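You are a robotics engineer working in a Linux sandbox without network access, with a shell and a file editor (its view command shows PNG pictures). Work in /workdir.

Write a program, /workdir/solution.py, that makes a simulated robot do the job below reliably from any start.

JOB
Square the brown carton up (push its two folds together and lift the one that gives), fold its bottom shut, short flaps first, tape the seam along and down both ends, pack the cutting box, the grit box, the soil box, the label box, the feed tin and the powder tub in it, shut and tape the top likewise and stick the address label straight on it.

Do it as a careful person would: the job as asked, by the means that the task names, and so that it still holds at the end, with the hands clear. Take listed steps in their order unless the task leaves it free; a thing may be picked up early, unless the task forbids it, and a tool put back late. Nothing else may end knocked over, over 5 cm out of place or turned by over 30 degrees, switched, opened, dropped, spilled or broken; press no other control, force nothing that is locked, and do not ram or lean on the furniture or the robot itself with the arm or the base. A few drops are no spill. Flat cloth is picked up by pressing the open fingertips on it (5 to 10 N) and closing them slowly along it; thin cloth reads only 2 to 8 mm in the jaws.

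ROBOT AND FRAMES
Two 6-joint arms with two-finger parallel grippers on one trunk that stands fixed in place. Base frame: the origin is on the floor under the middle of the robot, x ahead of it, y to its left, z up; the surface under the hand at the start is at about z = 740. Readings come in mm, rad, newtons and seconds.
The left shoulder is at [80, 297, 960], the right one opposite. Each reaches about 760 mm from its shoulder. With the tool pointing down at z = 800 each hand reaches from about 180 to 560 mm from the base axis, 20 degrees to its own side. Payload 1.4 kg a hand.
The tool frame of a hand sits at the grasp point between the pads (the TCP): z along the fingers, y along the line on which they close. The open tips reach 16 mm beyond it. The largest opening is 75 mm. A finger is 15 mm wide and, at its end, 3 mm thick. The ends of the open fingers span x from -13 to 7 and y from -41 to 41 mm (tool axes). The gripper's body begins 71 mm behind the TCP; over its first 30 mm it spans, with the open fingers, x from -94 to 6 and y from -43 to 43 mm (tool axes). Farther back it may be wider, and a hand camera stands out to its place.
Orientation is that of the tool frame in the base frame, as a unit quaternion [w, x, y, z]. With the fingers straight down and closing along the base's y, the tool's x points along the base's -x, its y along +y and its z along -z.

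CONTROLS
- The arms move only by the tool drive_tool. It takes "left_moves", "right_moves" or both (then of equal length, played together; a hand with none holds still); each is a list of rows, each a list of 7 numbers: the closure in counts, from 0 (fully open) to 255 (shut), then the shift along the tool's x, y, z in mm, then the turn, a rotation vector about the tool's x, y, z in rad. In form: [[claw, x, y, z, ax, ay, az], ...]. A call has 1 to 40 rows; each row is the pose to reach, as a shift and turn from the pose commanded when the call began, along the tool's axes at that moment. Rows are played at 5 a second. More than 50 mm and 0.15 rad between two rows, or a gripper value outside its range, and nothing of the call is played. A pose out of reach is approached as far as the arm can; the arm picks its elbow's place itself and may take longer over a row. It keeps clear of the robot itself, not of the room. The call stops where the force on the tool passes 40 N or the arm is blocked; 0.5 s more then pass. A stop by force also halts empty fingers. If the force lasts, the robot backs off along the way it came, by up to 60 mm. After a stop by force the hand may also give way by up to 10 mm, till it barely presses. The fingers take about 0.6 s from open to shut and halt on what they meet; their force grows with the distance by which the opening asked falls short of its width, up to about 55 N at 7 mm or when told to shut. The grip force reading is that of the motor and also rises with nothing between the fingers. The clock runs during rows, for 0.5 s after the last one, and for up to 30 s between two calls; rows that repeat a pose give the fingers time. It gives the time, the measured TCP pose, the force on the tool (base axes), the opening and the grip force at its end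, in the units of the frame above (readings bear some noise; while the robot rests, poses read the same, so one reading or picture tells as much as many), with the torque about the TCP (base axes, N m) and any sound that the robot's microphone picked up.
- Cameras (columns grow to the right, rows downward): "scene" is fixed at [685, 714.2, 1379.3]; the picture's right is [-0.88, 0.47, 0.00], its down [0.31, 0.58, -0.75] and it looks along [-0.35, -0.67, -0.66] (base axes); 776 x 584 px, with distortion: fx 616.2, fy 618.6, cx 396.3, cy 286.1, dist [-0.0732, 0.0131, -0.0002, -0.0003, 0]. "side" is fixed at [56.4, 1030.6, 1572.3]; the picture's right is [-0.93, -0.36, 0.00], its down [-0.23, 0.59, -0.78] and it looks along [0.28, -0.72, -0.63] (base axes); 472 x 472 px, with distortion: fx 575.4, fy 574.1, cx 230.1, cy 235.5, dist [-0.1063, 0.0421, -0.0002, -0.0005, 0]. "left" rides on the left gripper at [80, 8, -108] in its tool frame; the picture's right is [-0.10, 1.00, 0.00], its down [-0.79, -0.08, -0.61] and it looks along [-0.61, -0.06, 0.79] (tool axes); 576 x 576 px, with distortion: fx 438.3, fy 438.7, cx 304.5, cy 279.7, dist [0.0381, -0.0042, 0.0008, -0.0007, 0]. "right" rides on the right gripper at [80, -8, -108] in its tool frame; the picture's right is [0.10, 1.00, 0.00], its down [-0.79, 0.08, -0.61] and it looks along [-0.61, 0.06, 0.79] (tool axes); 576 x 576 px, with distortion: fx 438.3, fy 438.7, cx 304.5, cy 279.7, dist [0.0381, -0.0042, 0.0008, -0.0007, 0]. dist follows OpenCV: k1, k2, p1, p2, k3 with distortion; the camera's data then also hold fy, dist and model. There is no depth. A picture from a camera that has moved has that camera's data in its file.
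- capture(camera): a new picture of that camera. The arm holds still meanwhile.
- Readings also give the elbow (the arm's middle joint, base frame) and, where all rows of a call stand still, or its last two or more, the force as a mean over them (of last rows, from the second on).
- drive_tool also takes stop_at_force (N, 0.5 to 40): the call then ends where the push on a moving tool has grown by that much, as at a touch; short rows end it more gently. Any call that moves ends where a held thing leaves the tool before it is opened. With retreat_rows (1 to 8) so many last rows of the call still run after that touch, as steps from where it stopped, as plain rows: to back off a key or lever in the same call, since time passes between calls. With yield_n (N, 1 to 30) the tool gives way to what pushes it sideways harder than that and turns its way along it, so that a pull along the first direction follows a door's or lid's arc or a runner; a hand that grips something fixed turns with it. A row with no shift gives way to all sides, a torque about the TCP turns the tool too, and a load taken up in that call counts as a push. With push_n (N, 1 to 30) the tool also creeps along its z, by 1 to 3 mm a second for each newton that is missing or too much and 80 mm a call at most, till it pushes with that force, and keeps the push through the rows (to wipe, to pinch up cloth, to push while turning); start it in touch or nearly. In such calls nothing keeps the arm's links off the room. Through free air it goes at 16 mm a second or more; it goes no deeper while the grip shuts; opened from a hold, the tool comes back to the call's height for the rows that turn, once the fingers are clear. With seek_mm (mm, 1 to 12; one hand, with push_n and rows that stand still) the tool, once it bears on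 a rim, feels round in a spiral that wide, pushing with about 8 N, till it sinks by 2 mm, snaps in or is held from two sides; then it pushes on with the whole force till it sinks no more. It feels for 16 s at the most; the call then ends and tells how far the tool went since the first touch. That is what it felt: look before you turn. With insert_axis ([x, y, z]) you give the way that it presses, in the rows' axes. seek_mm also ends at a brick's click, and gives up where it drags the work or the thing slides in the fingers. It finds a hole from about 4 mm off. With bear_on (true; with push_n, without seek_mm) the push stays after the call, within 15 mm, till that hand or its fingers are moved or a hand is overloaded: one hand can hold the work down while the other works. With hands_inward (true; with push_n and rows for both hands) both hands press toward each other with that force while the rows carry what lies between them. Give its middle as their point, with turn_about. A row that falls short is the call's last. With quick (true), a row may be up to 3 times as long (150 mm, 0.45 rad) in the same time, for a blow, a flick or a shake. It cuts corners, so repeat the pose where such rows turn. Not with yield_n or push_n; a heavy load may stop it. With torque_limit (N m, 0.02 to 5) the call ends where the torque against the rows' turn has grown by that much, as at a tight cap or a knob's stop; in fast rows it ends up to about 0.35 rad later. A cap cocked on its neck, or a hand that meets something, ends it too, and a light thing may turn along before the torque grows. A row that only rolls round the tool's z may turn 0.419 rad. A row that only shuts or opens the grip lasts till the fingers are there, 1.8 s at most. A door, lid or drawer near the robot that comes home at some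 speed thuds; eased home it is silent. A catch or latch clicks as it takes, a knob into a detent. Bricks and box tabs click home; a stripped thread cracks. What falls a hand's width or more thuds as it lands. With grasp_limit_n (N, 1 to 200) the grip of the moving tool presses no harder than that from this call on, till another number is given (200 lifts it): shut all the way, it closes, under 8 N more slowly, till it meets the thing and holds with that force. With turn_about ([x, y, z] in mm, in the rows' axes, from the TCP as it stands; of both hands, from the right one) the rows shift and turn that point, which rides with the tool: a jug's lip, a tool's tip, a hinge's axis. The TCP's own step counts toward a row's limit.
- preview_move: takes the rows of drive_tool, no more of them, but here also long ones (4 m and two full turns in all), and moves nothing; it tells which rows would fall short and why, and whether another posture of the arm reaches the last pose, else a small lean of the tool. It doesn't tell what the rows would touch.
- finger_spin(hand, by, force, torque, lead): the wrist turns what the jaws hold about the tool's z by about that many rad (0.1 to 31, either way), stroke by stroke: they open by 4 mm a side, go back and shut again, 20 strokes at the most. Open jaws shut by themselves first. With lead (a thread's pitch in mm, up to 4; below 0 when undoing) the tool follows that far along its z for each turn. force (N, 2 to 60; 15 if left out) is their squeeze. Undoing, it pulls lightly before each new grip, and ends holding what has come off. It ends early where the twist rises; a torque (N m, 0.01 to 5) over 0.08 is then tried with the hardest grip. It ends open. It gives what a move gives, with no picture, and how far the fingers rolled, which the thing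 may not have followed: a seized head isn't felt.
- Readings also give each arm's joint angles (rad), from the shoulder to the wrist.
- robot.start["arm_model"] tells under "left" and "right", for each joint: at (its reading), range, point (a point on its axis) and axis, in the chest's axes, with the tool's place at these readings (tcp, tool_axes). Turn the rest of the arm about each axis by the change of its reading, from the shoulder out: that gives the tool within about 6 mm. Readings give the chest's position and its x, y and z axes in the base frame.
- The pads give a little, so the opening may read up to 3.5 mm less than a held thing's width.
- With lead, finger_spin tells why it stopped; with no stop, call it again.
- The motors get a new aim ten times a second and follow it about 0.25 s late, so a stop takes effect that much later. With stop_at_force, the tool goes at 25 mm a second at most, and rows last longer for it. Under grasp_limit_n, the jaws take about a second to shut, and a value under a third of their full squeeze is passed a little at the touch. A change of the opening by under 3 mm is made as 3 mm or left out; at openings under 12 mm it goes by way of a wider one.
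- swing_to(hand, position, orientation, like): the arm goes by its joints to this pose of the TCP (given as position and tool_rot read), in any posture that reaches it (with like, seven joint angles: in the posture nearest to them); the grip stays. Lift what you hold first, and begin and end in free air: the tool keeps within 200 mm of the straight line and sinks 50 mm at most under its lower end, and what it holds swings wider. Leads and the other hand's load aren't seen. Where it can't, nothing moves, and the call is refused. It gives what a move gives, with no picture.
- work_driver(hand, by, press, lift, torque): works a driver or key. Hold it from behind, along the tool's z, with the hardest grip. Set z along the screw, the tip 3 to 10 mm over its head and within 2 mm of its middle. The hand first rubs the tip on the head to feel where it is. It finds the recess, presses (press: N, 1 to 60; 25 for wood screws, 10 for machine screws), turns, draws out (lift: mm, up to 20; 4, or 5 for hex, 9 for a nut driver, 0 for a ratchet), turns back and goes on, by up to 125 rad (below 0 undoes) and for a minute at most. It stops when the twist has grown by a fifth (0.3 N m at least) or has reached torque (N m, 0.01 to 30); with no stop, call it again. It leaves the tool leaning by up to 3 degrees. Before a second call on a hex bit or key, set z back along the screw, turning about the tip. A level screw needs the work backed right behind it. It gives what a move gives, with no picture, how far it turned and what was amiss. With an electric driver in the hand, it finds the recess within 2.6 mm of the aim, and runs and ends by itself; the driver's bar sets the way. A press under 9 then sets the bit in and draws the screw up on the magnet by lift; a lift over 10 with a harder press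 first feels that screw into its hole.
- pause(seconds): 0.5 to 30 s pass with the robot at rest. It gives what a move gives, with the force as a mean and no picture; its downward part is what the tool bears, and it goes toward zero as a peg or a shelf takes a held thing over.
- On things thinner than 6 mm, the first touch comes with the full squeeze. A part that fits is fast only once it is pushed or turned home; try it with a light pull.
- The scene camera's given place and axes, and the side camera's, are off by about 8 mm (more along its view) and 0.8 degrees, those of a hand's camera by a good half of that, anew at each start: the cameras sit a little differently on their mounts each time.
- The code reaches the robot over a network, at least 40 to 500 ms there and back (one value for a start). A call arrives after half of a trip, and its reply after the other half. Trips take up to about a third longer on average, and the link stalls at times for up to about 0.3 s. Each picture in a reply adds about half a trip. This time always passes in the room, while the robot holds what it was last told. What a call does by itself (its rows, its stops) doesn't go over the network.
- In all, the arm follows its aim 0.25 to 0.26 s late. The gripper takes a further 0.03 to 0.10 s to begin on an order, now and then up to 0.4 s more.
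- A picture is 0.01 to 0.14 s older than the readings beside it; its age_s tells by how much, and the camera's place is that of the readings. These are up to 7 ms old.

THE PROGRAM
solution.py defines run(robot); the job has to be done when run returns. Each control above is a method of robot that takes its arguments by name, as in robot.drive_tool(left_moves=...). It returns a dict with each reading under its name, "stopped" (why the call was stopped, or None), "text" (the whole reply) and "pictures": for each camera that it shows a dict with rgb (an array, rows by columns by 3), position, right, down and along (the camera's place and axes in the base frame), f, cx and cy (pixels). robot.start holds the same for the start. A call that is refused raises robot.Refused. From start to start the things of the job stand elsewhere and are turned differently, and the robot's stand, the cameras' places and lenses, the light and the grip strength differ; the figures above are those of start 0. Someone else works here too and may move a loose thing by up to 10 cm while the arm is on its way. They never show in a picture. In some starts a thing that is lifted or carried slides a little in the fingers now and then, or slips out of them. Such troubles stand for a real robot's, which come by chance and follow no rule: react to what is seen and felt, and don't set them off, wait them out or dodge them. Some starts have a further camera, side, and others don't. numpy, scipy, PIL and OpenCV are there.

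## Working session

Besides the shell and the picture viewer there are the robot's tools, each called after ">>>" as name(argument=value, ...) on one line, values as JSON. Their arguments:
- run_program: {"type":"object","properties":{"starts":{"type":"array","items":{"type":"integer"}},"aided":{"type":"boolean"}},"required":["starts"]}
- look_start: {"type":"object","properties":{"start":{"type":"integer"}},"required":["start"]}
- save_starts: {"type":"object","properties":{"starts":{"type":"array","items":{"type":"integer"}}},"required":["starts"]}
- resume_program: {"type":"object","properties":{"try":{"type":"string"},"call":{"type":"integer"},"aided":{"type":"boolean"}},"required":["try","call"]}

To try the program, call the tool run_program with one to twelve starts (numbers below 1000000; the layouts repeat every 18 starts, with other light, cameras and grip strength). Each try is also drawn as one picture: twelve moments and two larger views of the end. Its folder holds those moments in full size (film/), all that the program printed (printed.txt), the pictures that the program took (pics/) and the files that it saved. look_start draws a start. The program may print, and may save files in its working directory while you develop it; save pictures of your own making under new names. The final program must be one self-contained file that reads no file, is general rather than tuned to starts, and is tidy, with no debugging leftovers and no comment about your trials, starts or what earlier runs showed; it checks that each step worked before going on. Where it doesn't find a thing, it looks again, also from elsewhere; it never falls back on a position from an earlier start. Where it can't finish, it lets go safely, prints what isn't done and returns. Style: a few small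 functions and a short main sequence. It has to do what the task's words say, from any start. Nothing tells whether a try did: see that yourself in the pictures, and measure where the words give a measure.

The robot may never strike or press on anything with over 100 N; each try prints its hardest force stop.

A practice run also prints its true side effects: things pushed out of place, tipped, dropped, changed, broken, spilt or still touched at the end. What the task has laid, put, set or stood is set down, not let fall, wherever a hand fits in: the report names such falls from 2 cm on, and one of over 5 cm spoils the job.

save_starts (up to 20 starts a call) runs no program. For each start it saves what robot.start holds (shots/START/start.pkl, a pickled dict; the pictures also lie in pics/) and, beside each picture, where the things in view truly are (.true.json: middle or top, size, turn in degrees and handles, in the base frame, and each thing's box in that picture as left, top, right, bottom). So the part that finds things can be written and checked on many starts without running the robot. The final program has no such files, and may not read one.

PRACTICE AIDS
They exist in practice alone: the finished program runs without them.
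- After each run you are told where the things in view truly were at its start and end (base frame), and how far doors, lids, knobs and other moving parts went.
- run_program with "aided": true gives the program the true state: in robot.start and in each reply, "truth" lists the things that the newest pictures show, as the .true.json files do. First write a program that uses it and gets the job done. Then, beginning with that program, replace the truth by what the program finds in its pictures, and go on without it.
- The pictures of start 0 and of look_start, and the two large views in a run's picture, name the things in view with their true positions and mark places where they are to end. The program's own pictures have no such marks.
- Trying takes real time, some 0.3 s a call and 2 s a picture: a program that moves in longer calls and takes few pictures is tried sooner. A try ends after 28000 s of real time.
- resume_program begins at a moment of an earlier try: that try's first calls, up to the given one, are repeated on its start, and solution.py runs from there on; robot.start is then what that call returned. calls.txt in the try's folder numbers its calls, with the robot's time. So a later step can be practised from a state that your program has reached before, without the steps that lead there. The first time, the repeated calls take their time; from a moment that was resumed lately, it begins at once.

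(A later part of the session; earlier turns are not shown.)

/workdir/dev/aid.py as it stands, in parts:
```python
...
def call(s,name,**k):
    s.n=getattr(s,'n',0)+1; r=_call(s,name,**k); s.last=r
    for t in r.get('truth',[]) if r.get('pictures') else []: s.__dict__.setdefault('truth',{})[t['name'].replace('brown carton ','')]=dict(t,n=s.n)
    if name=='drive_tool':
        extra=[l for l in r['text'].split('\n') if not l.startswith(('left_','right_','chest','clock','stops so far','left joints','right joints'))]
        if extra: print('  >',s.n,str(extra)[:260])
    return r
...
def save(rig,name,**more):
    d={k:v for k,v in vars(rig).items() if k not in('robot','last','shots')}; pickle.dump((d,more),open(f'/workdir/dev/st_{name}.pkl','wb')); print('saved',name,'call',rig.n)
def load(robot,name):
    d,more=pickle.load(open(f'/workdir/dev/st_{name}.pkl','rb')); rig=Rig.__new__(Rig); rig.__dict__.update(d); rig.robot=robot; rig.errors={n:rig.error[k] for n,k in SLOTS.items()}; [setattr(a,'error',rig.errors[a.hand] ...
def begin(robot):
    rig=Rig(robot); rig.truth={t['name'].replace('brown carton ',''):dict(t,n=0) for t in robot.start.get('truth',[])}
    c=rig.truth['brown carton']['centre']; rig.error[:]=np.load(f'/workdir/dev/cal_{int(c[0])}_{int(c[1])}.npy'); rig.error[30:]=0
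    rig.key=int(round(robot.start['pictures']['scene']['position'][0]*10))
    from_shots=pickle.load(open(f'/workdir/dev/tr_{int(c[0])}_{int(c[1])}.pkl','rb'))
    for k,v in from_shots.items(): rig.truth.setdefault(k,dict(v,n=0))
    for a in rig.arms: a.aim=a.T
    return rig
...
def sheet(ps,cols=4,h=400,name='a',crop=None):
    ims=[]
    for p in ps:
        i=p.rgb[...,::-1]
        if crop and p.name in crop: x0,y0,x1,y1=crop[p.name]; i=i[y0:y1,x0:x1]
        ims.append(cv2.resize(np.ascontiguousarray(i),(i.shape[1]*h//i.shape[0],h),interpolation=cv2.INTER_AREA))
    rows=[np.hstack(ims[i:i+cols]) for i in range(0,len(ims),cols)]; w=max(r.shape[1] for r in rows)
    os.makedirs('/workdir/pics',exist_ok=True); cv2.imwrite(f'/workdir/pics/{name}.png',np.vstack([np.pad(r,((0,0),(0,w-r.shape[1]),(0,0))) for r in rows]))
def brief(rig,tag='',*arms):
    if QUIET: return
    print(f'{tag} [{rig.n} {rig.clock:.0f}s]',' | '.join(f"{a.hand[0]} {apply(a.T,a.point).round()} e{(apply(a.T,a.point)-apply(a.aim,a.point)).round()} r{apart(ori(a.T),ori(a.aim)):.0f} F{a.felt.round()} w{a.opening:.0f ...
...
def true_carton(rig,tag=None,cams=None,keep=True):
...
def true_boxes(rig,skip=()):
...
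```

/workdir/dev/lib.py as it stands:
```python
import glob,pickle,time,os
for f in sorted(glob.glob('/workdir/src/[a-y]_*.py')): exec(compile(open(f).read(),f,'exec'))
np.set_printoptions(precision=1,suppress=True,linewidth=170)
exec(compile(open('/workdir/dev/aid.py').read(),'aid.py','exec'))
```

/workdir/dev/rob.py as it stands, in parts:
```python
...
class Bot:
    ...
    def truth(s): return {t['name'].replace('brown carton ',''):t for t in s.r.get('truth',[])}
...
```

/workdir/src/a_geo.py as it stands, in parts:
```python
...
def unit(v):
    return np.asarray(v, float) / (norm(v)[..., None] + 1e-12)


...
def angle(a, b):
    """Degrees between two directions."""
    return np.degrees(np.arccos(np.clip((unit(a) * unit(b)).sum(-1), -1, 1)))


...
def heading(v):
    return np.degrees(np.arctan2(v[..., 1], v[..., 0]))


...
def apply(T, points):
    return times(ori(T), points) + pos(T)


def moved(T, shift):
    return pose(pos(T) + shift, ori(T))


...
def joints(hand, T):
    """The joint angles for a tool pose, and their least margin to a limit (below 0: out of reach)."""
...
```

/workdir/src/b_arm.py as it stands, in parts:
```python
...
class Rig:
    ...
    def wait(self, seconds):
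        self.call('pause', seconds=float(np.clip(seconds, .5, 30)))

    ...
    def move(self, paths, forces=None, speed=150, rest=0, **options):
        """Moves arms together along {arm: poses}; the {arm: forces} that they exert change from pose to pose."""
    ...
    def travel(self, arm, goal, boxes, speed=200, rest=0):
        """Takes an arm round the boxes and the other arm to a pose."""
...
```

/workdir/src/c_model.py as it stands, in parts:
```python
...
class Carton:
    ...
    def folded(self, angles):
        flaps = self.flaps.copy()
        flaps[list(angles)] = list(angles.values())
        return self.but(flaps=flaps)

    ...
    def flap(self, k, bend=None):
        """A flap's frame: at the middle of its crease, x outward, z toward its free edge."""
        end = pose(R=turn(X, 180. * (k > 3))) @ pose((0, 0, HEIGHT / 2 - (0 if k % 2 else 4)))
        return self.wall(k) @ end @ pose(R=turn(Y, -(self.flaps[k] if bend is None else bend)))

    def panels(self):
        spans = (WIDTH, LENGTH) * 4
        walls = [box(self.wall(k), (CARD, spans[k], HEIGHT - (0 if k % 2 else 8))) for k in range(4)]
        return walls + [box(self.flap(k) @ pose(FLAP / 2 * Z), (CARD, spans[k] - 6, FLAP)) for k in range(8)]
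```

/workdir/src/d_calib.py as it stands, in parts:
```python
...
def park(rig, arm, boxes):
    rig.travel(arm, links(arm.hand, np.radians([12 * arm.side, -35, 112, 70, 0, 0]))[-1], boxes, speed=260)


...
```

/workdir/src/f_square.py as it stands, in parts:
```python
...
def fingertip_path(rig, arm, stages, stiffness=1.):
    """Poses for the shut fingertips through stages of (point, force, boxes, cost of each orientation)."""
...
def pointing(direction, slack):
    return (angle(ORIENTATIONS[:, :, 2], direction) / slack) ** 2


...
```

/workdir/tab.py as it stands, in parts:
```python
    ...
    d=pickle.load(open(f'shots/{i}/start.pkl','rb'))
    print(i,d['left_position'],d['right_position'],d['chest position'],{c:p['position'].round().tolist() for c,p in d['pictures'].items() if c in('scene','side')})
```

>>> run_program(starts=[19,20,21,22,23,24], aided=true)

```text
start 19: the program ran to its end; ended at 164 s after 101 calls; force stops 0; side effects: none; picture: runs/040_start19/film.png
truly, at the start (base frame, mm): brown carton middle [340.0, 21.0, 742.0], turned -86.0 degrees; cutting box middle [280.0, 230.0, 760.0], turned -137.0 degrees; brown carton inside top [295.0, 18.0, 828.0], turned -86.0 degrees; grit box middle [399.0, 218.0, 759.0], turned 176.0 degrees; soil box middle [258.0, 367.0, 760.0], turned 91.0 degrees; label box middle [406.0, 402.0, 752.0], turned 10.0 degrees; feed tin middle [525.0, 59.0, 759.0], turned 119.0 degrees; powder tub middle [551.0, -21.0, 760.0], turned -118.0 degrees; address label middle [698.0, -201.0, 815.0], turned -100.0 degrees; brown carton back bottom flap middle [257.0, -155.0, 752.0], turned to 0.0 degrees (shut 90.0, open 0.0); brown carton front bottom flap middle [246.0, 15.0, 742.0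], turned to 0.0 degrees (shut 90.0, open 0.0); brown carton left bottom flap middle [248.0, 50.0, 749.0], turned to 0.0 degrees (shut 90.0, open 0.0); brown carton back wall middle [350.0, -149.0, 752.0], turned to 178.0 degrees (shut 90.0, open 0.0); brown carton right bottom flap middle [263.0, -190.0, 745.0], turned to -0.0 degrees (shut 90.0, open 0.0); brown carton left wall middle [337.0, 56.0, 749.0], turned to 2.0 degrees (shut 90.0, open 0.0); brown carton right wall middle [353.0, -184.0, 745.0], turned to 2.0 degrees (shut 90.0, open 0.0)
truly, at the end (base frame, mm): brown carton middle [374.0, -66.0, 860.0], turned 98.0 degrees; cutting box middle [283.0, 223.0, 760.0], turned -140.0 degrees; grit box middle [399.0, 218.0, 759.0], turned 176.0 degrees; soil box middle [258.0, 367.0, 760.0], turned 91.0 degrees; label box middle [406.0, 402.0, 752.0], turned 10.0 degrees; feed tin middle [525.0, 59.0, 759.0], turned 119.0 degrees; powder tub middle [551.0, -21.0, 760.0], turned -118.0 degrees; address label middle [698.0, -201.0, 815.0], turned -100.0 degrees; brown carton front bottom flap middle [281.0, -78.0, 860.0], turned to -0.1 degrees (shut 90.0, open 0.0); brown carton back wall middle [350.0, 106.0, 859.0], turned to 105.1 degrees (shut 90.0, open 0.0); brown carton back bottom flap middle [257.0, 94.0, 859.0], turned to 0.0 degrees (shut 90.0, open 0.0); brown carton back top flap middle [443.0, 119.0, 859.0], turned to 0.1 degrees (shut 90.0, open 0.0); brown carton right wall middle [358.0, 52.0, 977.0], turned to 74.9 degrees (shut 90.0, open 0.0); brown carton front top flap middle [467.0, -53.0, 860.0], turned to 0.1 degrees (shut 90.0, open 0.0); brown carton right bottom flap middle [269.0, 39.0, 977.0], turned to 0.0 degrees (shut 90.0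, open 0.0); brown carton left bottom flap middle [277.0, -23.0, 742.0], turned to 0.5 degrees (shut 90.0, open 0.0)
truly, parts that move: brown carton back bottom flap turns from 90 (shut) to 0 (open) degrees: 0 at the start, 0 to 0.1 on the way, 0 at the end; brown carton front bottom flap turns from 90 (shut) to 0 (open) degrees: 0 at the start, -0.3 to 0 on the way, -0.1 at the end; brown carton left bottom flap turns from 90 (shut) to 0 (open) degrees: 0 at the start, 0 to 0.5 on the way, 0.5 at the end; brown carton back wall turns from 90 (shut) to 0 (open) degrees: 178 at the start, 45 to 178 on the way, 105.1 at the end; brown carton right bottom flap turns from 90 (shut) to 0 (open) degrees: -0 at the start, -0 to -0 on the way, 0 at the end; brown carton left wall turns from 90 (shut) to 0 (open) degrees: 2 at the start, 2 to 135 on the way, 64.2 at the end; brown carton right wall turns from 90 (shut) to 0 (open) degrees: 2 at the start, 2 to 85.2 on the way, 74.9 at the end; brown carton back top flap turns from 90 (shut) to 0 (open) degrees: 0 at the start, 0 to 0.1 on the way, 0.1 at the end

start 20: the program ran to its end; ended at 125 s after 72 calls; force stops 0; side effects: none; picture: runs/040_start20/film.png
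truly, at the start (base frame, mm): brown carton middle [325.0, -85.0, 742.0], turned -90.0 degrees; cutting box middle [264.0, 311.0, 760.0], turned -105.0 degrees; brown carton inside top [280.0, -85.0, 828.0], turned -90.0 degrees; grit box middle [262.0, 190.0, 759.0], turned -96.0 degrees; soil box middle [526.0, 287.0, 760.0], turned 19.0 degrees; label box middle [384.0, 205.0, 752.0], turned 173.0 degrees; feed tin middle [393.0, 319.0, 759.0], turned 40.0 degrees; powder tub middle [513.0, 77.0, 760.0], turned 65.0 degrees; address label middle [550.0, -310.0, 815.0], turned -90.0 degrees; brown carton left wall middle [325.0, -50.0, 749.0], turned to 2.0 degrees (shut 90.0, open 0.0); brown carton left bottom flap middle [235.0, -50.0, 749.0], turned to 0.0 degrees (shut 90.0, open 0.0); brown carton left top flap middle [415.0, -50.0, 749.0], turned to 0.0 degrees (shut 90.0, open 0.0); brown carton front bottom flap middle [231.0, -85.0, 742.0], turned to 0.0 degrees (shut 90.0, open 0.0); brown carton front top flap middle [419.0, -85.0, 742.0], turned to 0.0 degrees (shut 90.0, open 0.0); brown carton back wall middle [325.0, -255.0, 752.0], turned to 178.0 degrees (shut 90.0, open 0.0); brown carton back bottom flap middle [231.0, -255.0, 752.0], turned to 0.0 degrees (shut 90.0, open 0.0)
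truly, at the end (base frame, mm): cutting box middle [264.0, 311.0, 760.0], turned -105.0 degrees; brown carton inside top [278.0, -93.0, 828.0], turned -91.0 degrees; grit box middle [262.0, 190.0, 759.0], turned -96.0 degrees; soil box middle [526.0, 287.0, 760.0], turned 19.0 degrees; label box middle [384.0, 205.0, 752.0], turned 173.0 degrees; feed tin middle [393.0, 319.0, 759.0], turned 40.0 degrees; powder tub middle [513.0, 77.0, 760.0], turned 65.0 degrees; address label middle [550.0, -310.0, 815.0], turned -90.0 degrees; brown carton left wall middle [323.0, -59.0, 749.0], turned to 2.0 degrees (shut 90.0, open 0.0); brown carton left bottom flap middle [233.0, -58.0, 749.0], turned to 0.0 degrees (shut 90.0, open 0.0); brown carton left top flap middle [413.0, -60.0, 749.0], turned to 0.0 degrees (shut 90.0, open 0.0); brown carton front bottom flap middle [229.0, -93.0, 742.0], turned to -0.0 degrees (shut 90.0, open 0.0); brown carton front top flap middle [416.0, -96.0, 742.0], turned to 0.0 degrees (shut 90.0, open 0.0); brown carton right wall middle [320.0, -299.0, 745.0], turned to 2.0 degrees (shut 90.0, open 0.0); brown carton back wall middle [320.0, -264.0, 752.0], turned to 178.0 degrees (shut 90.0, open 0.0); brown carton right bottom flap middle [230.0, -298.0, 745.0], turned to 0.0 degrees (shut 90.0, open 0.0)
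truly, parts that move: brown carton left wall turns from 90 (shut) to 0 (open) degrees: 2 at the start, 2 to 2 on the way, 2 at the end; brown carton left bottom flap turns from 90 (shut) to 0 (open) degrees: 0 at the start, 0 to 0 on the way, 0 at the end; brown carton left top flap turns from 90 (shut) to 0 (open) degrees: 0 at the start, 0 to 0 on the way, 0 at the end; brown carton front bottom flap turns from 90 (shut) to 0 (open) degrees: 0 at the start, 0 to 0 on the way, -0 at the end; brown carton front top flap turns from 90 (shut) to 0 (open) degrees: 0 at the start, 0 to 0 on the way, 0 at the end; brown carton back wall turns from 90 (shut) to 0 (open) degrees: 178 at the start, 178 to 178 on the way, 178 at the end; brown carton back bottom flap turns from 90 (shut) to 0 (open) degrees: 0 at the start, 0 to 0 on the way, 0 at the end; brown carton back top flap turns from 90 (shut) to 0 (open) degrees: 0 at the start, 0 to 0 on the way, 0 at the end

start 21: the program ran to its end; ended at 133 s after 71 calls; force stops 1, the hardest at 40 N; side effects: none; picture: runs/040_start21/film.png
truly, at the start (base frame, mm): brown carton middle [363.0, -22.0, 742.0], turned -83.0 degrees; cutting box middle [454.0, 362.0, 760.0], turned -60.0 degrees; brown carton inside top [318.0, -27.0, 828.0], turned -83.0 degrees; grit box middle [364.0, 221.0, 759.0], turned 94.0 degrees; soil box middle [307.0, 348.0, 760.0], turned -125.0 degrees; label box middle [504.0, 251.0, 752.0], turned -174.0 degrees; feed tin middle [550.0, 342.0, 759.0], turned 15.0 degrees; powder tub middle [555.0, 182.0, 760.0], turned -164.0 degrees; address label middle [650.0, -217.0, 815.0], turned -112.0 degrees; brown carton left bottom flap middle [269.0, 2.0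, 749.0], turned to 0.0 degrees (shut 90.0, open 0.0); brown carton front bottom flap middle [269.0, -33.0, 742.0], turned to 0.0 degrees (shut 90.0, open 0.0); brown carton left wall middle [358.0, 13.0, 749.0], turned to 2.0 degrees (shut 90.0, open 0.0); brown carton back bottom flap middle [290.0, -202.0, 752.0], turned to 0.0 degrees (shut 90.0, open 0.0); brown carton left top flap middle [448.0, 24.0, 749.0], turned to 0.0 degrees (shut 90.0, open 0.0); brown carton front top flap middle [456.0, -11.0, 742.0], turned to 0.0 degrees (shut 90.0, open 0.0); brown carton back wall middle [383.0, -191.0, 752.0], turned to 178.0 degrees (shut 90.0, open 0.0)
truly, at the end (base frame, mm): brown carton middle [364.0, -4.0, 742.0], turned -84.0 degrees; cutting box middle [454.0, 362.0, 760.0], turned -60.0 degrees; brown carton inside top [319.0, -9.0, 828.0], turned -84.0 degrees; grit box middle [364.0, 221.0, 759.0], turned 94.0 degrees; soil box middle [307.0, 348.0, 760.0], turned -125.0 degrees; label box middle [504.0, 251.0, 752.0], turned -174.0 degrees; feed tin middle [550.0, 342.0, 759.0], turned 15.0 degrees; powder tub middle [555.0, 182.0, 760.0], turned -164.0 degrees; address label middle [650.0, -217.0, 815.0], turned -112.0 degrees; brown carton left wall middle [360.0, 31.0, 753.0], turned to 4.8 degrees (shut 90.0, open 0.0); brown carton right wall middle [387.0, -208.0, 749.0], turned to 4.8 degrees (shut 90.0, open 0.0); brown carton back wall middle [383.0, -172.0, 760.0], turned to 175.2 degrees (shut 90.0, open 0.0); brown carton left bottom flap middle [270.0, 21.0, 753.0], turned to 0.1 degrees (shut 90.0, open 0.0); brown carton right bottom flap middle [297.0, -217.0, 749.0], turned to -0.1 degrees (shut 90.0, open 0.0); brown carton left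 top flap middle [449.0, 42.0, 753.0], turned to 0.0 degrees (shut 90.0, open 0.0); brown carton right top flap middle [476.0, -197.0, 749.0], turned to -0.1 degrees (shut 90.0, open 0.0)
truly, parts that move: brown carton left bottom flap turns from 90 (shut) to 0 (open) degrees: 0 at the start, 0 to 0.1 on the way, 0.1 at the end; brown carton front bottom flap turns from 90 (shut) to 0 (open) degrees: 0 at the start, 0 to 0.1 on the way, 0.1 at the end; brown carton left wall turns from 90 (shut) to 0 (open) degrees: 2 at the start, 2 to 31.3 on the way, 4.8 at the end; brown carton back bottom flap turns from 90 (shut) to 0 (open) degrees: 0 at the start, 0 to 0 on the way, 0 at the end; brown carton left top flap turns from 90 (shut) to 0 (open) degrees: 0 at the start, 0 to 0 on the way, 0 at the end; brown carton front top flap turns from 90 (shut) to 0 (open) degrees: 0 at the start, 0 to 0.1 on the way, 0.1 at the end; brown carton back wall turns from 90 (shut) to 0 (open) degrees: 178 at the start, 148.7 to 178 on the way, 175.2 at the end; brown carton right bottom flap turns from 90 (shut) to 0 (open) degrees: -0 at the start, -0.1 to -0 on the way, -0.1 at the end

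start 22: the program ran to its end; ended at 119 s after 71 calls; force stops 2, the hardest at 40 N; side effects: pk carton right is still touched; pk carton back is still touched; pk carton left is still touched; picture: runs/040_start22/film.png
truly, at the start (base frame, mm): brown carton middle [427.0, -56.0, 742.0], turned -83.0 degrees; cutting box middle [509.0, 241.0, 760.0], turned 22.0 degrees; brown carton inside top [383.0, -62.0, 828.0], turned -83.0 degrees; grit box middle [430.0, 145.0, 759.0], turned 157.0 degrees; soil box middle [635.0, 305.0, 760.0], turned -121.0 degrees; label box middle [516.0, 332.0, 752.0], turned -4.0 degrees; feed tin middle [683.0, 80.0, 759.0], turned 33.0 degrees; powder tub middle [594.0, 162.0, 760.0], turned 90.0 degrees; address label middle [814.0, -263.0, 815.0], turned -83.0 degrees; brown carton front bottom flap middle [334.0, -68.0, 742.0], turned to 0.0 degrees (shut 90.0, open 0.0); brown carton left bottom flap middle [333.0, -33.0, 749.0], turned to 0.0 degrees (shut 90.0, open 0.0); brown carton back bottom flap middle [356.0, -237.0, 752.0], turned to 0.0 degrees (shut 90.0, open 0.0); brown carton left wall middle [422.0, -21.0, 749.0], turned to 2.0 degrees (shut 90.0, open 0.0); brown carton right bottom flap middle [364.0, -271.0, 745.0], turned to -0.0 degrees (shut 90.0, open 0.0); brown carton back wall middle [449.0, -225.0, 752.0], turned to 178.0 degrees (shut 90.0, open 0.0); brown carton right wall middle [454.0, -260.0, 745.0], turned to 2.0 degrees (shut 90.0, open 0.0)
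truly, at the end (base frame, mm): brown carton middle [424.0, -98.0, 753.0], turned -86.0 degrees; cutting box middle [509.0, 241.0, 760.0], turned 22.0 degrees; grit box middle [430.0, 145.0, 759.0], turned 157.0 degrees; soil box middle [635.0, 305.0, 760.0], turned -121.0 degrees; label box middle [516.0, 332.0, 752.0], turned -4.0 degrees; feed tin middle [683.0, 80.0, 759.0], turned 33.0 degrees; powder tub middle [594.0, 162.0, 760.0], turned 90.0 degrees; address label middle [814.0, -263.0, 815.0], turned -83.0 degrees; brown carton left wall middle [420.0, -35.0, 830.0], turned to 52.8 degrees (shut 90.0, open 0.0); brown carton right wall middle [436.0, -276.0, 805.0], turned to 52.8 degrees (shut 90.0, open 0.0); brown carton left top flap middle [509.0, -29.0, 830.0], turned to 0.0 degrees (shut 90.0, open 0.0); brown carton left bottom flap middle [330.0, -41.0, 830.0], turned to 0.0 degrees (shut 90.0, open 0.0); brown carton back wall middle [432.0, -213.0, 882.0], turned to 127.2 degrees (shut 90.0, open 0.0); brown carton right bottom flap middle [346.0, -282.0, 805.0], turned to -0.0 degrees (shut 90.0, open 0.0); brown carton right top flap middle [526.0, -270.0, 805.0], turned to -0.0 degrees (shut 90.0, open 0.0); brown carton back bottom flap middle [338.0, -219.0, 882.0], turned to 0.0 degrees (shut 90.0, open 0.0)
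truly, parts that move: brown carton front bottom flap turns from 90 (shut) to 0 (open) degrees: 0 at the start, 0 to 0 on the way, 0 at the end; brown carton left bottom flap turns from 90 (shut) to 0 (open) degrees: 0 at the start, 0 to 0 on the way, 0 at the end; brown carton back bottom flap turns from 90 (shut) to 0 (open) degrees: 0 at the start, 0 to 0 on the way, 0 at the end; brown carton left wall turns from 90 (shut) to 0 (open) degrees: 2 at the start, 2 to 66.5 on the way, 52.8 at the end; brown carton right bottom flap turns from 90 (shut) to 0 (open) degrees: -0 at the start, -0 to -0 on the way, -0 at the end; brown carton back wall turns from 90 (shut) to 0 (open) degrees: 178 at the start, 113.5 to 178 on the way, 127.2 at the end; brown carton right wall turns from 90 (shut) to 0 (open) degrees: 2 at the start, 2 to 66.5 on the way, 52.8 at the end; brown carton left top flap turns from 90 (shut) to 0 (open) degrees: 0 at the start, 0 to 0 on the way, 0 at the end

start 23: the program ran to its end; ended at 120 s after 71 calls; force stops 1, the hardest at 40 N; side effects: none; picture: runs/040_start23/film.png
truly, at the start (base frame, mm): brown carton middle [450.0, -51.0, 742.0], turned -115.0 degrees; cutting box middle [375.0, 316.0, 760.0], turned -102.0 degrees; brown carton inside top [410.0, -32.0, 828.0], turned -115.0 degrees; grit box middle [418.0, 154.0, 759.0], turned 144.0 degrees; soil box middle [567.0, 254.0, 760.0], turned 174.0 degrees; label box middle [483.0, 375.0, 752.0], turned -17.0 degrees; feed tin middle [619.0, 29.0, 759.0], turned 3.0 degrees; powder tub middle [556.0, 147.0, 760.0], turned 39.0 degrees; address label middle [745.0, -257.0, 815.0], turned -80.0 degrees; brown carton back bottom flap middle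 [293.0, -165.0, 752.0], turned to 0.0 degrees (shut 90.0, open 0.0); brown carton front bottom flap middle [365.0, -11.0, 742.0], turned to 0.0 degrees (shut 90.0, open 0.0); brown carton left bottom flap middle [384.0, 19.0, 749.0], turned to 0.0 degrees (shut 90.0, open 0.0); brown carton back wall middle [378.0, -205.0, 752.0], turned to 178.0 degrees (shut 90.0, open 0.0); brown carton right bottom flap middle [282.0, -198.0, 745.0], turned to -0.0 degrees (shut 90.0, open 0.0); brown carton left wall middle [465.0, -19.0, 749.0], turned to 2.0 degrees (shut 90.0, open 0.0); brown carton right wall middle [363.0, -237.0, 745.0], turned to 2.0 degrees (shut 90.0, open 0.0)
truly, at the end (base frame, mm): brown carton middle [427.0, -26.0, 742.0], turned -117.0 degrees; cutting box middle [375.0, 316.0, 760.0], turned -102.0 degrees; brown carton inside top [388.0, -6.0, 828.0], turned -117.0 degrees; grit box middle [418.0, 154.0, 759.0], turned 144.0 degrees; soil box middle [567.0, 254.0, 760.0], turned 174.0 degrees; label box middle [483.0, 375.0, 752.0], turned -17.0 degrees; feed tin middle [621.0, 31.0, 759.0], turned 2.0 degrees; powder tub middle [556.0, 147.0, 760.0], turned 39.0 degrees; address label middle [745.0, -257.0, 815.0], turned -80.0 degrees; brown carton left wall middle [443.0, 5.0, 749.0], turned to 2.0 degrees (shut 90.0, open 0.0); brown carton front top flap middle [511.0, -69.0, 742.0], turned to 0.2 degrees (shut 90.0, open 0.0); brown carton left top flap middle [523.0, -36.0, 749.0], turned to 0.0 degrees (shut 90.0, open 0.0); brown carton front bottom flap middle [344.0, 16.0, 742.0], turned to 0.0 degrees (shut 90.0, open 0.0); brown carton left bottom flap middle [363.0, 46.0, 749.0], turned to 0.0 degrees (shut 90.0, open 0.0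); brown carton back wall middle [350.0, -178.0, 752.0], turned to 178.0 degrees (shut 90.0, open 0.0); brown carton back top flap middle [433.0, -220.0, 752.0], turned to 0.0 degrees (shut 90.0, open 0.0)
truly, parts that move: brown carton back bottom flap turns from 90 (shut) to 0 (open) degrees: 0 at the start, 0 to 0 on the way, 0 at the end; brown carton front bottom flap turns from 90 (shut) to 0 (open) degrees: 0 at the start, 0 to 0 on the way, 0 at the end; brown carton left bottom flap turns from 90 (shut) to 0 (open) degrees: 0 at the start, 0 to 0 on the way, 0 at the end; brown carton back wall turns from 90 (shut) to 0 (open) degrees: 178 at the start, 178 to 178 on the way, 178 at the end; brown carton right bottom flap turns from 90 (shut) to 0 (open) degrees: -0 at the start, -0 to -0 on the way, -0 at the end; brown carton left wall turns from 90 (shut) to 0 (open) degrees: 2 at the start, 2 to 2 on the way, 2 at the end; brown carton right wall turns from 90 (shut) to 0 (open) degrees: 2 at the start, 2 to 2 on the way, 2 at the end; brown carton back top flap turns from 90 (shut) to 0 (open) degrees: 0 at the start, 0 to 0 on the way, 0 at the end

start 24: the program ran to its end; ended at 116 s after 72 calls; force stops 0; side effects: none; picture: runs/040_start24/film.png
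truly, at the start (base frame, mm): brown carton middle [325.0, 15.0, 742.0], turned -90.0 degrees; cutting box middle [208.0, 409.0, 760.0], turned 83.0 degrees; brown carton inside top [280.0, 15.0, 828.0], turned -90.0 degrees; grit box middle [230.0, 225.0, 759.0], turned 0.0 degrees; soil box middle [389.0, 348.0, 760.0], turned 179.0 degrees; label box middle [424.0, 193.0, 752.0], turned 152.0 degrees; feed tin middle [524.0, 159.0, 759.0], turned 12.0 degrees; powder tub middle [535.0, 385.0, 760.0], turned 158.0 degrees; address label middle [550.0, -210.0, 815.0], turned -90.0 degrees; brown carton front bottom flap middle [231.0, 15.0, 742.0], turned to 0.0 degrees (shut 90.0, open 0.0); brown carton left bottom flap middle [235.0, 50.0, 749.0], turned to 0.0 degrees (shut 90.0, open 0.0); brown carton left wall middle [325.0, 50.0, 749.0], turned to 2.0 degrees (shut 90.0, open 0.0); brown carton back bottom flap middle [231.0, -155.0, 752.0], turned to 0.0 degrees (shut 90.0, open 0.0); brown carton back wall middle [325.0, -155.0, 752.0], turned to 178.0 degrees (shut 90.0, open 0.0); brown carton left top flap middle [415.0, 50.0, 749.0], turned to 0.0 degrees (shut 90.0, open 0.0); brown carton front top flap middle [419.0, 15.0, 742.0], turned to 0.0 degrees (shut 90.0, open 0.0)
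truly, at the end (base frame, mm): brown carton middle [325.0, -4.0, 742.0], turned -90.0 degrees; cutting box middle [208.0, 409.0, 760.0], turned 83.0 degrees; brown carton inside top [280.0, -4.0, 829.0], turned -90.0 degrees; grit box middle [230.0, 225.0, 759.0], turned 0.0 degrees; soil box middle [389.0, 348.0, 760.0], turned 179.0 degrees; label box middle [424.0, 193.0, 752.0], turned 152.0 degrees; feed tin middle [524.0, 159.0, 759.0], turned 12.0 degrees; powder tub middle [535.0, 385.0, 760.0], turned 158.0 degrees; address label middle [550.0, -210.0, 815.0], turned -90.0 degrees; brown carton left wall middle [325.0, 31.0, 749.0], turned to 2.0 degrees (shut 90.0, open 0.0); brown carton left top flap middle [415.0, 31.0, 749.0], turned to 0.0 degrees (shut 90.0, open 0.0); brown carton left bottom flap middle [235.0, 32.0, 749.0], turned to 0.0 degrees (shut 90.0, open 0.0); brown carton front top flap middle [419.0, -5.0, 742.0], turned to -0.0 degrees (shut 90.0, open 0.0); brown carton front bottom flap middle [231.0, -3.0, 742.0], turned to -0.0 degrees (shut 90.0, open 0.0); brown carton right wall middle [324.0, -209.0, 745.0], turned to 2.0 degrees (shut 90.0, open 0.0); brown carton back wall middle [324.0, -174.0, 752.0], turned to 178.0 degrees (shut 90.0, open 0.0)
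truly, parts that move: brown carton front bottom flap turns from 90 (shut) to 0 (open) degrees: 0 at the start, 0 to 0 on the way, -0 at the end; brown carton left bottom flap turns from 90 (shut) to 0 (open) degrees: 0 at the start, 0 to 0 on the way, 0 at the end; brown carton left wall turns from 90 (shut) to 0 (open) degrees: 2 at the start, 2 to 2.1 on the way, 2 at the end; brown carton back bottom flap turns from 90 (shut) to 0 (open) degrees: 0 at the start, 0 to 0 on the way, 0 at the end; brown carton back wall turns from 90 (shut) to 0 (open) degrees: 178 at the start, 177.9 to 178 on the way, 178 at the end; brown carton left top flap turns from 90 (shut) to 0 (open) degrees: 0 at the start, 0 to 0 on the way, 0 at the end; brown carton front top flap turns from 90 (shut) to 0 (open) degrees: 0 at the start, 0 to 0 on the way, -0 at the end; brown carton back top flap turns from 90 (shut) to 0 (open) degrees: 0 at the start, 0 to 0 on the way, 0 at the end
```

```bash
cd /workdir; cat dev/log*.txt | grep -v "adjust\|saved" | cut -c1-170 | sed 's/\.0//g; s/\[-\?0\. .*0\.\]$//'
```

```text
key 5470 layout [2, 15]
   level [12. -0.  5.]
shift 
  > 60 ["right hand out of reach, approached as far as the arm can: row 1 (row 1: the arm would meet the robot's body; short by 17 mm and 052 rad)"]
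  > 63 ["right hand out of reach, approached as far as the arm can: row 2 (row 2: the arm would meet the robot's body; short by 16 mm and 07 rad)"]
  > 66 ["right hand out of reach, approached as far as the arm can: row 2 (row 2: the arm would meet the robot's body; short by 11 mm and 07 rad)"]
open [72 125s] at [ 321. -179.  747.] x [  -1. -100.   -0.] z [-100.    1.   -0.] corner 2 [ 0.  0.  0. -0.  0.  0.  0.  0.]
key 2009 layout [5]
   level [-4. -0.  4.]
shift [-60. -10.   0.]
dragged [60 97s] at [ 370. -133.  747.] x [-44. -90.   0.] z [-90.  44.   0.] corner 2 
  > 63 ['stopped in row 3 (right hand): the force on the tool passed its limit at 40 N (the readings are from after the stop); the commanded pose is now the measured one'
open [71 120s] at [ 389. -102.  747.] x [-46. -89.   0.] z [-89.  46.   0.] corner 2 
key 6170 layout [4]
   level [ 8. -3.  8.]
shift [-10.   0.   0.]
dragged [60 98s] at [ 436. -140.  747.] x [ 13. -99.   0.] z [-99. -13.  -0.] corner 2 
  > 65 ['stopped in row 2 (left hand): the force on the tool passed its limit at 40 N (the readings are from after the stop); the commanded pose is now the measured one']
  > 68 ['stopped in row 17 (left hand): the force on the tool passed its limit at 40 N (the readings are from after the stop); the commanded pose is now the measured one'
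open [71 119s] at [ 428. -155.  818.] x [  7. -99.  -9.] z [-100.   -7.   -0.] corner 53 
key 6201 layout [6]
   level [ 4. -3.  1.]
shift 
  > 60 ["right hand out of reach, approached as far as the arm can: row 1 (row 1: the arm would meet the robot's body; short by 13 mm and 035 rad)"]
  > 63 ["right hand out of reach, approached as far as the arm can: row 3 (row 3: the arm would meet the robot's body; short by 12 mm and 052 rad)"]
  > 66 ["right hand out of reach, approached as far as the arm can: row 4 (row 4: the arm would meet the robot's body; short by 10 mm and 07 rad)"]
open [72 116s] at [324. -89. 747.] x [  -1. -100.    0.] z [-100.    1.   -0.] corner 2 [ 0.  0.  0. -0. -0.  0.  0. -0.]
key 6606 layout [3]
   level [12. -0.  4.]
shift [ 0. 20.  0.]
dragged [60 111s] at [375. -91. 747.] x [ 12. -99.   0.] z [-99. -12.   0.] corner 2 
  > 68 ['stopped in row 10 (left hand): the force on the tool passed its limit at 40 N (the readings are from after the stop); the commanded pose is now the measured one'
open [71 132s] at [373. -88. 751.] x [ 11. -99.  -0.] z [-99. -11.   0.] corner 5 
key 1839 layout [1]
   level [12. -0.  2.]
shift 
open [66 116s] at [ 338. -126.  827.] x [ 10. -99.   0.] z [-99. -10.   0.] corner 79 
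lie [76 133s] at [311.  70. 862.] x [-2. 17. 98.] z [-100.   -9.   -0.] corner 80 
   spread left 0.9 60 [30, 30, 30, 30, 30, 30, 30]
   spread right 0.4 0 [10, 10, 10, 10, 10, 10, 10]
      [[5, -2, 1], [2, 2, -2]] 75 902
      [[5, 25, 7], [2, 6, 3]] 64 955
      [[6, 5, 21], [3, 33, 25]] 62 940
      [[7, 14, 22], [2, 34, 38]] 62 929
      [[9, 27, 43], [9, 48, 52]] 60 899
stood [101 163s] at [362.  20. 859.] x [-4. 26. 97.] z [-99. -14.   0.] corner 75 [ 0.  0.  0. -0. -0.  0.  0.  0.]
```

```bash
cd /workdir; df -h . | tail -1; du -sh runs; mkdir -p dev/tapes; cat > dev/tape.py <<'E'
"""Records every call; on a resumed try, replays the recorded calls so that the program gets back to that moment."""
import pickle,glob,os,time,cv2,numpy as np
def pack(r):
    if not isinstance(r,dict) or not r.get('pictures'): return r
    return {**r,'pictures':{k:{**p,'rgb':cv2.imencode('.png',p['rgb'],[cv2.IMWRITE_PNG_COMPRESSION,1])[1]} for k,p in r['pictures'].items()}}
def unpack(r):
    if not isinstance(r,dict) or not r.get('pictures'): return r
    return {**r,'pictures':{k:{**p,'rgb':cv2.imdecode(p['rgb'],1)} for k,p in r['pictures'].items()}}
def read(path):
    out=[]
    with open(path,'rb') as f:
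        while True:
            try: out.append(pickle.load(f))
            except Exception: return out
def mark(r): return repr([r.get(k) for k in('clock','left_position','right_position')]) if isinstance(r,dict) else ''
def same(a,b):
    if a.keys()!=b.keys(): return False
    for k in a:
        if k.endswith('moves'):
            if np.shape(a[k])!=np.shape(b[k]) or np.abs(np.array(a[k])-b[k]).max()>.5: return False
    return True
class End(BaseException): pass
class Taped:
    def __init__(s,robot,replay=True,old=None,name=None):
        s.robot=robot; s.Refused=getattr(robot,'Refused',KeyError); s.old=old or []; s.i=0; s.live=not old
        if robot is not None and robot.start.get('clock',0)>0 and replay:
            m=mark(robot.start)
            for f in sorted(glob.glob('/workdir/dev/tapes/*.idx'),key=os.path.getmtime)[::-1]:
                L=open(f).read().split('\n')
                if m in L: s.old=read(f[:-4]+'.pkl')[:L.index(m)+1]; s.live=False; break
            else: raise RuntimeError('no tape')
        s.start=unpack(s.old[0][2]) if s.old else robot.start
        if robot is not None:
            s.name=time.strftime('%H%M%S')+f"_{int(round(s.start['pictures']['scene']['position'][0]*10)) if 'scene' in s.start.get('pictures',{}) else 0}"
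            s.f=open(f'/workdir/dev/tapes/{s.name}.pkl','wb'); s.g=open(f'/workdir/dev/tapes/{s.name}.idx','w'); print('tape',s.name,'replays',max(0,len(s.old)-1))
            for e in s.old or [('start',{},pack(robot.start))]: s.put(e)
    def put(s,e): pickle.dump(e,s.f); s.f.flush(); s.g.write(mark(e[2])+'\n'); s.g.flush()
    def __getattr__(s,name):
        def call(**k):
            s.i+=1
            if s.i<len(s.old):
                n,a,r=s.old[s.i]
                if n!=name: raise RuntimeError(f'replay differs at {s.i}: {n} was, {name} now')
                if not same(a,k): print('!! replay differs at',s.i,flush=True)
                if isinstance(r,str): raise s.Refused(r)
                s.live=s.i==len(s.old)-1; return unpack(r)
            if s.robot is None: raise End
            try: r=getattr(s.robot,name)(**k)
            except s.Refused as e: s.put((name,k,str(e))); raise
            s.put((name,k,pack(r))); return r
        return call
E
cat > solution.py <<'E'
import sys; sys.path.insert(0,'/workdir/dev')
def run(robot):
    import contextlib, traceback, os, tape
    with open(f'/workdir/dev/log_{os.getpid()}.txt','a',buffering=1) as f, contextlib.redirect_stdout(f):
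        try:
            import exp
            taped=tape.Taped(robot,getattr(exp,'REPLAY',True))
            class Out:
                def write(s,t):
                    if taped.live or '!!' in t: f.write(t)
                def flush(s): pass
            with contextlib.redirect_stdout(Out()): exp.run(taped)
        except Exception: traceback.print_exc(file=f)
E
cd dev; python3 - <<'E'
s=open('aid.py').read()
s=s.replace("def begin(robot):\n    rig=Rig(robot);","def begin(robot,key=None):\n    if key: robot.start['pictures']={'scene':{'position':[0]},'side':0}\n    rig=Rig(robot);")
s=s.replace("    c=rig.truth['brown carton']['centre']; rig.error[:]","    c=key or rig.truth['brown carton']['centre']; rig.error[:]")
s=s.replace("if extra: print('  >',s.n,str(extra)[:260])","if extra: print('  >',s.n,str(extra)[:130],[(a.felt.round().tolist(),np.degrees(joints(a.hand,a.read)[0]).round().tolist()) for a in s.arms if a.hand+' hand' in str(extra)])")
open('aid.py','w').write(s)
E
cat > exp.py <<'E'
from lib import *
REPLAY=False
def run(robot):
    rig=begin(robot,(429,21)); rig.n+=64; room=true_boxes(rig); c=true_carton(rig,'start'); brief(rig)
    for a in rig.arms: park(rig,a,room+c.panels())
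    c=true_carton(rig,'parked'); save(rig,'stood',c=c,room=room); sheet(rig.shots[-2:],2,450)
E
rm -f log*
```

```text
/dev/vda        252G  2.5G   79G   3% /
702M	runs
```

>>> resume_program(try="033_start0", call=64, aided=true)

```text
start 0: the program ran to its end; ended at 87 s after 8 calls; force stops 0; side effects: none; picture: runs/041_start0/film.png
truly, at the start (base frame, mm): brown carton middle [429.0, 21.0, 742.0], turned -90.0 degrees; cutting box middle [272.0, 385.0, 760.0], turned 95.0 degrees; brown carton inside top [384.0, 21.0, 828.0], turned -90.0 degrees; grit box middle [316.0, 240.0, 759.0], turned 174.0 degrees; soil box middle [412.0, 363.0, 760.0], turned -18.0 degrees; label box middle [443.0, 209.0, 752.0], turned 26.0 degrees; feed tin middle [526.0, 367.0, 759.0], turned 14.0 degrees; powder tub middle [561.0, 184.0, 760.0], turned 93.0 degrees; address label middle [611.0, -191.0, 815.0], turned -98.0 degrees; brown carton front bottom flap middle [335.0, 22.0, 742.0], turned to 0.0 degrees (shut 90.0, open 0.0); brown carton left bottom flap middle [339.0, 57.0, 749.0], turned to 0.0 degrees (shut 90.0, open 0.0); brown carton back bottom flap middle [334.0, -148.0, 752.0], turned to 0.0 degrees (shut 90.0, open 0.0); brown carton left wall middle [429.0, 56.0, 749.0], turned to 2.0 degrees (shut 90.0, open 0.0); brown carton back wall middle [428.0, -149.0, 752.0], turned to 178.0 degrees (shut 90.0, open 0.0); brown carton left top flap middle [519.0, 56.0, 749.0], turned to 0.0 degrees (shut 90.0, open 0.0); brown carton front top flap middle [523.0, 21.0, 742.0], turned to 0.0 degrees (shut 90.0, open 0.0)
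truly, at the end (base frame, mm): brown carton middle [382.0, -104.0, 876.0], turned 0.0 degrees; cutting box middle [272.0, 385.0, 760.0], turned 95.0 degrees; grit box middle [316.0, 240.0, 759.0], turned 174.0 degrees; soil box middle [412.0, 363.0, 760.0], turned -18.0 degrees; label box middle [443.0, 209.0, 752.0], turned 26.0 degrees; feed tin middle [526.0, 367.0, 759.0], turned 14.0 degrees; powder tub middle [561.0, 184.0, 760.0], turned 93.0 degrees; address label middle [611.0, -191.0, 815.0], turned -98.0 degrees; brown carton front bottom flap middle [382.0, -104.0, 970.0], turned to 0.1 degrees (shut 90.0, open 0.0); brown carton back bottom flap middle [352.0, 67.0, 970.0], turned to 0.1 degrees (shut 90.0, open 0.0); brown carton left bottom flap middle [245.0, -18.0, 966.0], turned to 0.0 degrees (shut 90.0, open 0.0); brown carton back wall middle [352.0, 67.0, 876.0], turned to 79.6 degrees (shut 90.0, open 0.0); green tape gun middle [395.0, -446.0, 769.0], turned 19.0 degrees; brown carton left wall middle [245.0, -18.0, 876.0], turned to 100.4 degrees (shut 90.0, open 0.0); brown carton front top flap middle [382.0, -104.0, 783.0], turned to -0.0 degrees (shut 90.0, open 0.0); brown carton back top flap middle [352.0, 67.0, 783.0], turned to 0.3 degrees (shut 90.0, open 0.0)
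truly, parts that move: brown carton front bottom flap turns from 90 (shut) to 0 (open) degrees: 0 at the start, 0 to 0.1 on the way, 0.1 at the end; brown carton left bottom flap turns from 90 (shut) to 0 (open) degrees: 0 at the start, 0 to 0 on the way, 0 at the end; brown carton back bottom flap turns from 90 (shut) to 0 (open) degrees: 0 at the start, 0 to 0.1 on the way, 0.1 at the end; brown carton left wall turns from 90 (shut) to 0 (open) degrees: 2 at the start, 2 to 100.4 on the way, 100.4 at the end; brown carton back wall turns from 90 (shut) to 0 (open) degrees: 178 at the start, 66.6 to 178 on the way, 79.6 at the end; brown carton left top flap turns from 90 (shut) to 0 (open) degrees: 0 at the start, 0 to 0.2 on the way, 0.2 at the end; brown carton front top flap turns from 90 (shut) to 0 (open) degrees: 0 at the start, 0 to 0 on the way, -0 at the end; brown carton back top flap turns from 90 (shut) to 0 (open) degrees: 0.1 at the start, 0.1 to 0.3 on the way, 0.3 at the end
```

```bash
cd /workdir; cat dev/log*.txt | cut -c1-200; tail -3 runs/041*/calls.txt
```

```text
tape 074108_0 replays 0
start [68 78s] at [367. -18. 876.] x [100.  -0.   0.] z [ -0.  -0. 100.] corner 100 [ 0.  0.  0.  0.  0.  0.  0. -0.]
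 [68 78s] l [406. 102. 878.] e[0. 0. 0.] r0 F[ 0.  0. -1.] w70 | r [ 397. -136.  879.] e[0. 0. 0.] r0 F[ 2. -0. -2.] w70
parked [72 86s] at [367. -18. 876.] x [100.  -0.   0.] z [ -0.  -0. 100.] corner 100 [ 0.  0.  0.  0.  0.  0.  0. -0.]
saved stood call 72
70 86.4 s drive_tool
71 86.5 s capture
72 86.7 s capture
```

View /workdir/pics/a.png

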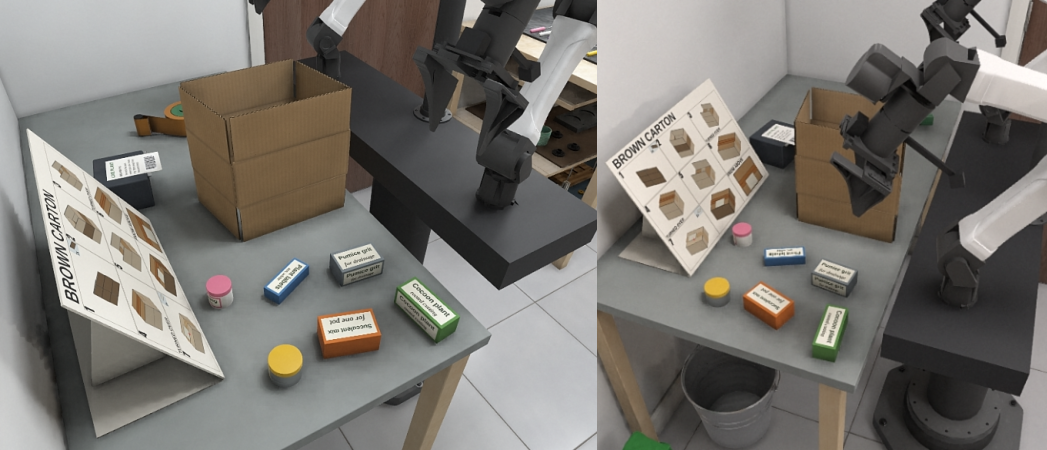

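```bash
cd /workdir/dev; cat > exp.py <<'E'
from lib import *
REPLAY=False
def fold_path(rig,arm,c,k,angles,radii,room,push=1.):
    st=[]
    for a,r in zip(angles,radii):
        cc=c.folded({k:a}); F=cc.flap(k); st.append((apply(F,(CARD/2,0,r)),-push*F[:3,0],room+cc.panels(),pointing(unit(-F[:3,0]-1.2*Z),45)))
    p=fingertip_path(rig,arm,st); print('path',arm.hand,round(rig.worst,1),[(int(heading(T[:3,2])),int(angle(T[:3,2],-Z)),int(heading(T[:3,0]))) for T in p]); return p,A([s[1] for s in st])
def run(robot):
    rig,m=load(robot,'stood'); room=m.room; c=m.c; arm=rig.right; arm.width=0; arm.point=TIP
    for k,hold in ((0,0),(2,8)):
        angles=(-6,20,45,70,95,120); p,f=fold_path(rig,arm,c,k,angles,(72,70,68,66,64,60),room)
        rig.travel(arm,moved(p[0],-15*unit(f[0])),room+c.panels())
        for i in ((0,2),(2,4),(4,6)):
            rig.move({arm:p[slice(*i)]},{arm:f[slice(*i)]},speed=60); true_carton(rig,f'fold {k} {angles[i[1]-1]}',('scene',),i[1]==6); brief(rig,'',arm)
        if hold: rig.wait(hold)
        rig.move({arm:moved(arm.aim,110*Z)},{arm:0*Z},speed=100); c=true_carton(rig,'released',keep=False); rig.wait(8); c=true_carton(rig,'later',keep=False)
    park(rig,arm,room+c.panels()); c=true_carton(rig,'end'); save(rig,'short',c=c,room=room); sheet(rig.shots,2,350,crop={'scene':(100,0,600,380)})
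E
rm -f log*
```

```text
(no output)
```

>>> resume_program(try="041_start0", call=72, aided=true)

```text
start 0: the program ran to its end; ended at 140 s after 30 calls; force stops 0; side effects: none; picture: runs/042_start0/film.png
truly, at the start (base frame, mm): brown carton middle [429.0, 21.0, 742.0], turned -90.0 degrees; cutting box middle [272.0, 385.0, 760.0], turned 95.0 degrees; brown carton inside top [384.0, 21.0, 828.0], turned -90.0 degrees; grit box middle [316.0, 240.0, 759.0], turned 174.0 degrees; soil box middle [412.0, 363.0, 760.0], turned -18.0 degrees; label box middle [443.0, 209.0, 752.0], turned 26.0 degrees; feed tin middle [526.0, 367.0, 759.0], turned 14.0 degrees; powder tub middle [561.0, 184.0, 760.0], turned 93.0 degrees; address label middle [611.0, -191.0, 815.0], turned -98.0 degrees; brown carton front bottom flap middle [335.0, 22.0, 742.0], turned to 0.0 degrees (shut 90.0, open 0.0); brown carton left bottom flap middle [339.0, 57.0, 749.0], turned to 0.0 degrees (shut 90.0, open 0.0); brown carton back bottom flap middle [334.0, -148.0, 752.0], turned to 0.0 degrees (shut 90.0, open 0.0); brown carton left wall middle [429.0, 56.0, 749.0], turned to 2.0 degrees (shut 90.0, open 0.0); brown carton back wall middle [428.0, -149.0, 752.0], turned to 178.0 degrees (shut 90.0, open 0.0); brown carton left top flap middle [519.0, 56.0, 749.0], turned to 0.0 degrees (shut 90.0, open 0.0); brown carton front top flap middle [523.0, 21.0, 742.0], turned to 0.0 degrees (shut 90.0, open 0.0)
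truly, at the end (base frame, mm): brown carton middle [411.0, -105.0, 876.0], turned 1.0 degrees; cutting box middle [272.0, 385.0, 760.0], turned 95.0 degrees; grit box middle [316.0, 240.0, 759.0], turned 174.0 degrees; soil box middle [412.0, 363.0, 760.0], turned -18.0 degrees; label box middle [443.0, 209.0, 752.0], turned 26.0 degrees; feed tin middle [526.0, 367.0, 759.0], turned 14.0 degrees; powder tub middle [561.0, 184.0, 760.0], turned 93.0 degrees; address label middle [611.0, -191.0, 815.0], turned -98.0 degrees; brown carton front bottom flap middle [411.0, -105.0, 970.0], turned to 0.1 degrees (shut 90.0, open 0.0); brown carton back bottom flap middle [406.0, 68.0, 970.0], turned to 0.1 degrees (shut 90.0, open 0.0); brown carton left bottom flap middle [287.0, -20.0, 966.0], turned to 0.6 degrees (shut 90.0, open 0.0); green tape gun middle [395.0, -446.0, 769.0], turned 19.0 degrees; brown carton back wall middle [406.0, 68.0, 876.0], turned to 89.0 degrees (shut 90.0, open 0.0); brown carton left wall middle [287.0, -20.0, 876.0], turned to 91.0 degrees (shut 90.0, open 0.0); brown carton front top flap middle [411.0, -106.0, 783.0], turned to -1.4 degrees (shut 90.0, open 0.0); brown carton left top flap middle [287.0, -20.0, 787.0], turned to 0.2 degrees (shut 90.0, open 0.0)
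truly, parts that move: brown carton front bottom flap turns from 90 (shut) to 0 (open) degrees: 0 at the start, 0 to 0.1 on the way, 0.1 at the end; brown carton left bottom flap turns from 90 (shut) to 0 (open) degrees: 0 at the start, 0 to 10.7 on the way, 0.6 at the end; brown carton back bottom flap turns from 90 (shut) to 0 (open) degrees: 0 at the start, 0 to 0.1 on the way, 0.1 at the end; brown carton left wall turns from 90 (shut) to 0 (open) degrees: 2 at the start, 2 to 100.4 on the way, 91 at the end; brown carton back wall turns from 90 (shut) to 0 (open) degrees: 178 at the start, 79.6 to 178 on the way, 89 at the end; brown carton left top flap turns from 90 (shut) to 0 (open) degrees: 0 at the start, 0 to 0.2 on the way, 0.2 at the end; brown carton front top flap turns from 90 (shut) to 0 (open) degrees: 0 at the start, -3.3 to 0.3 on the way, -1.4 at the end; brown carton back top flap turns from 90 (shut) to 0 (open) degrees: 0.3 at the start, 0.1 to 3.6 on the way, 1.5 at the end
```

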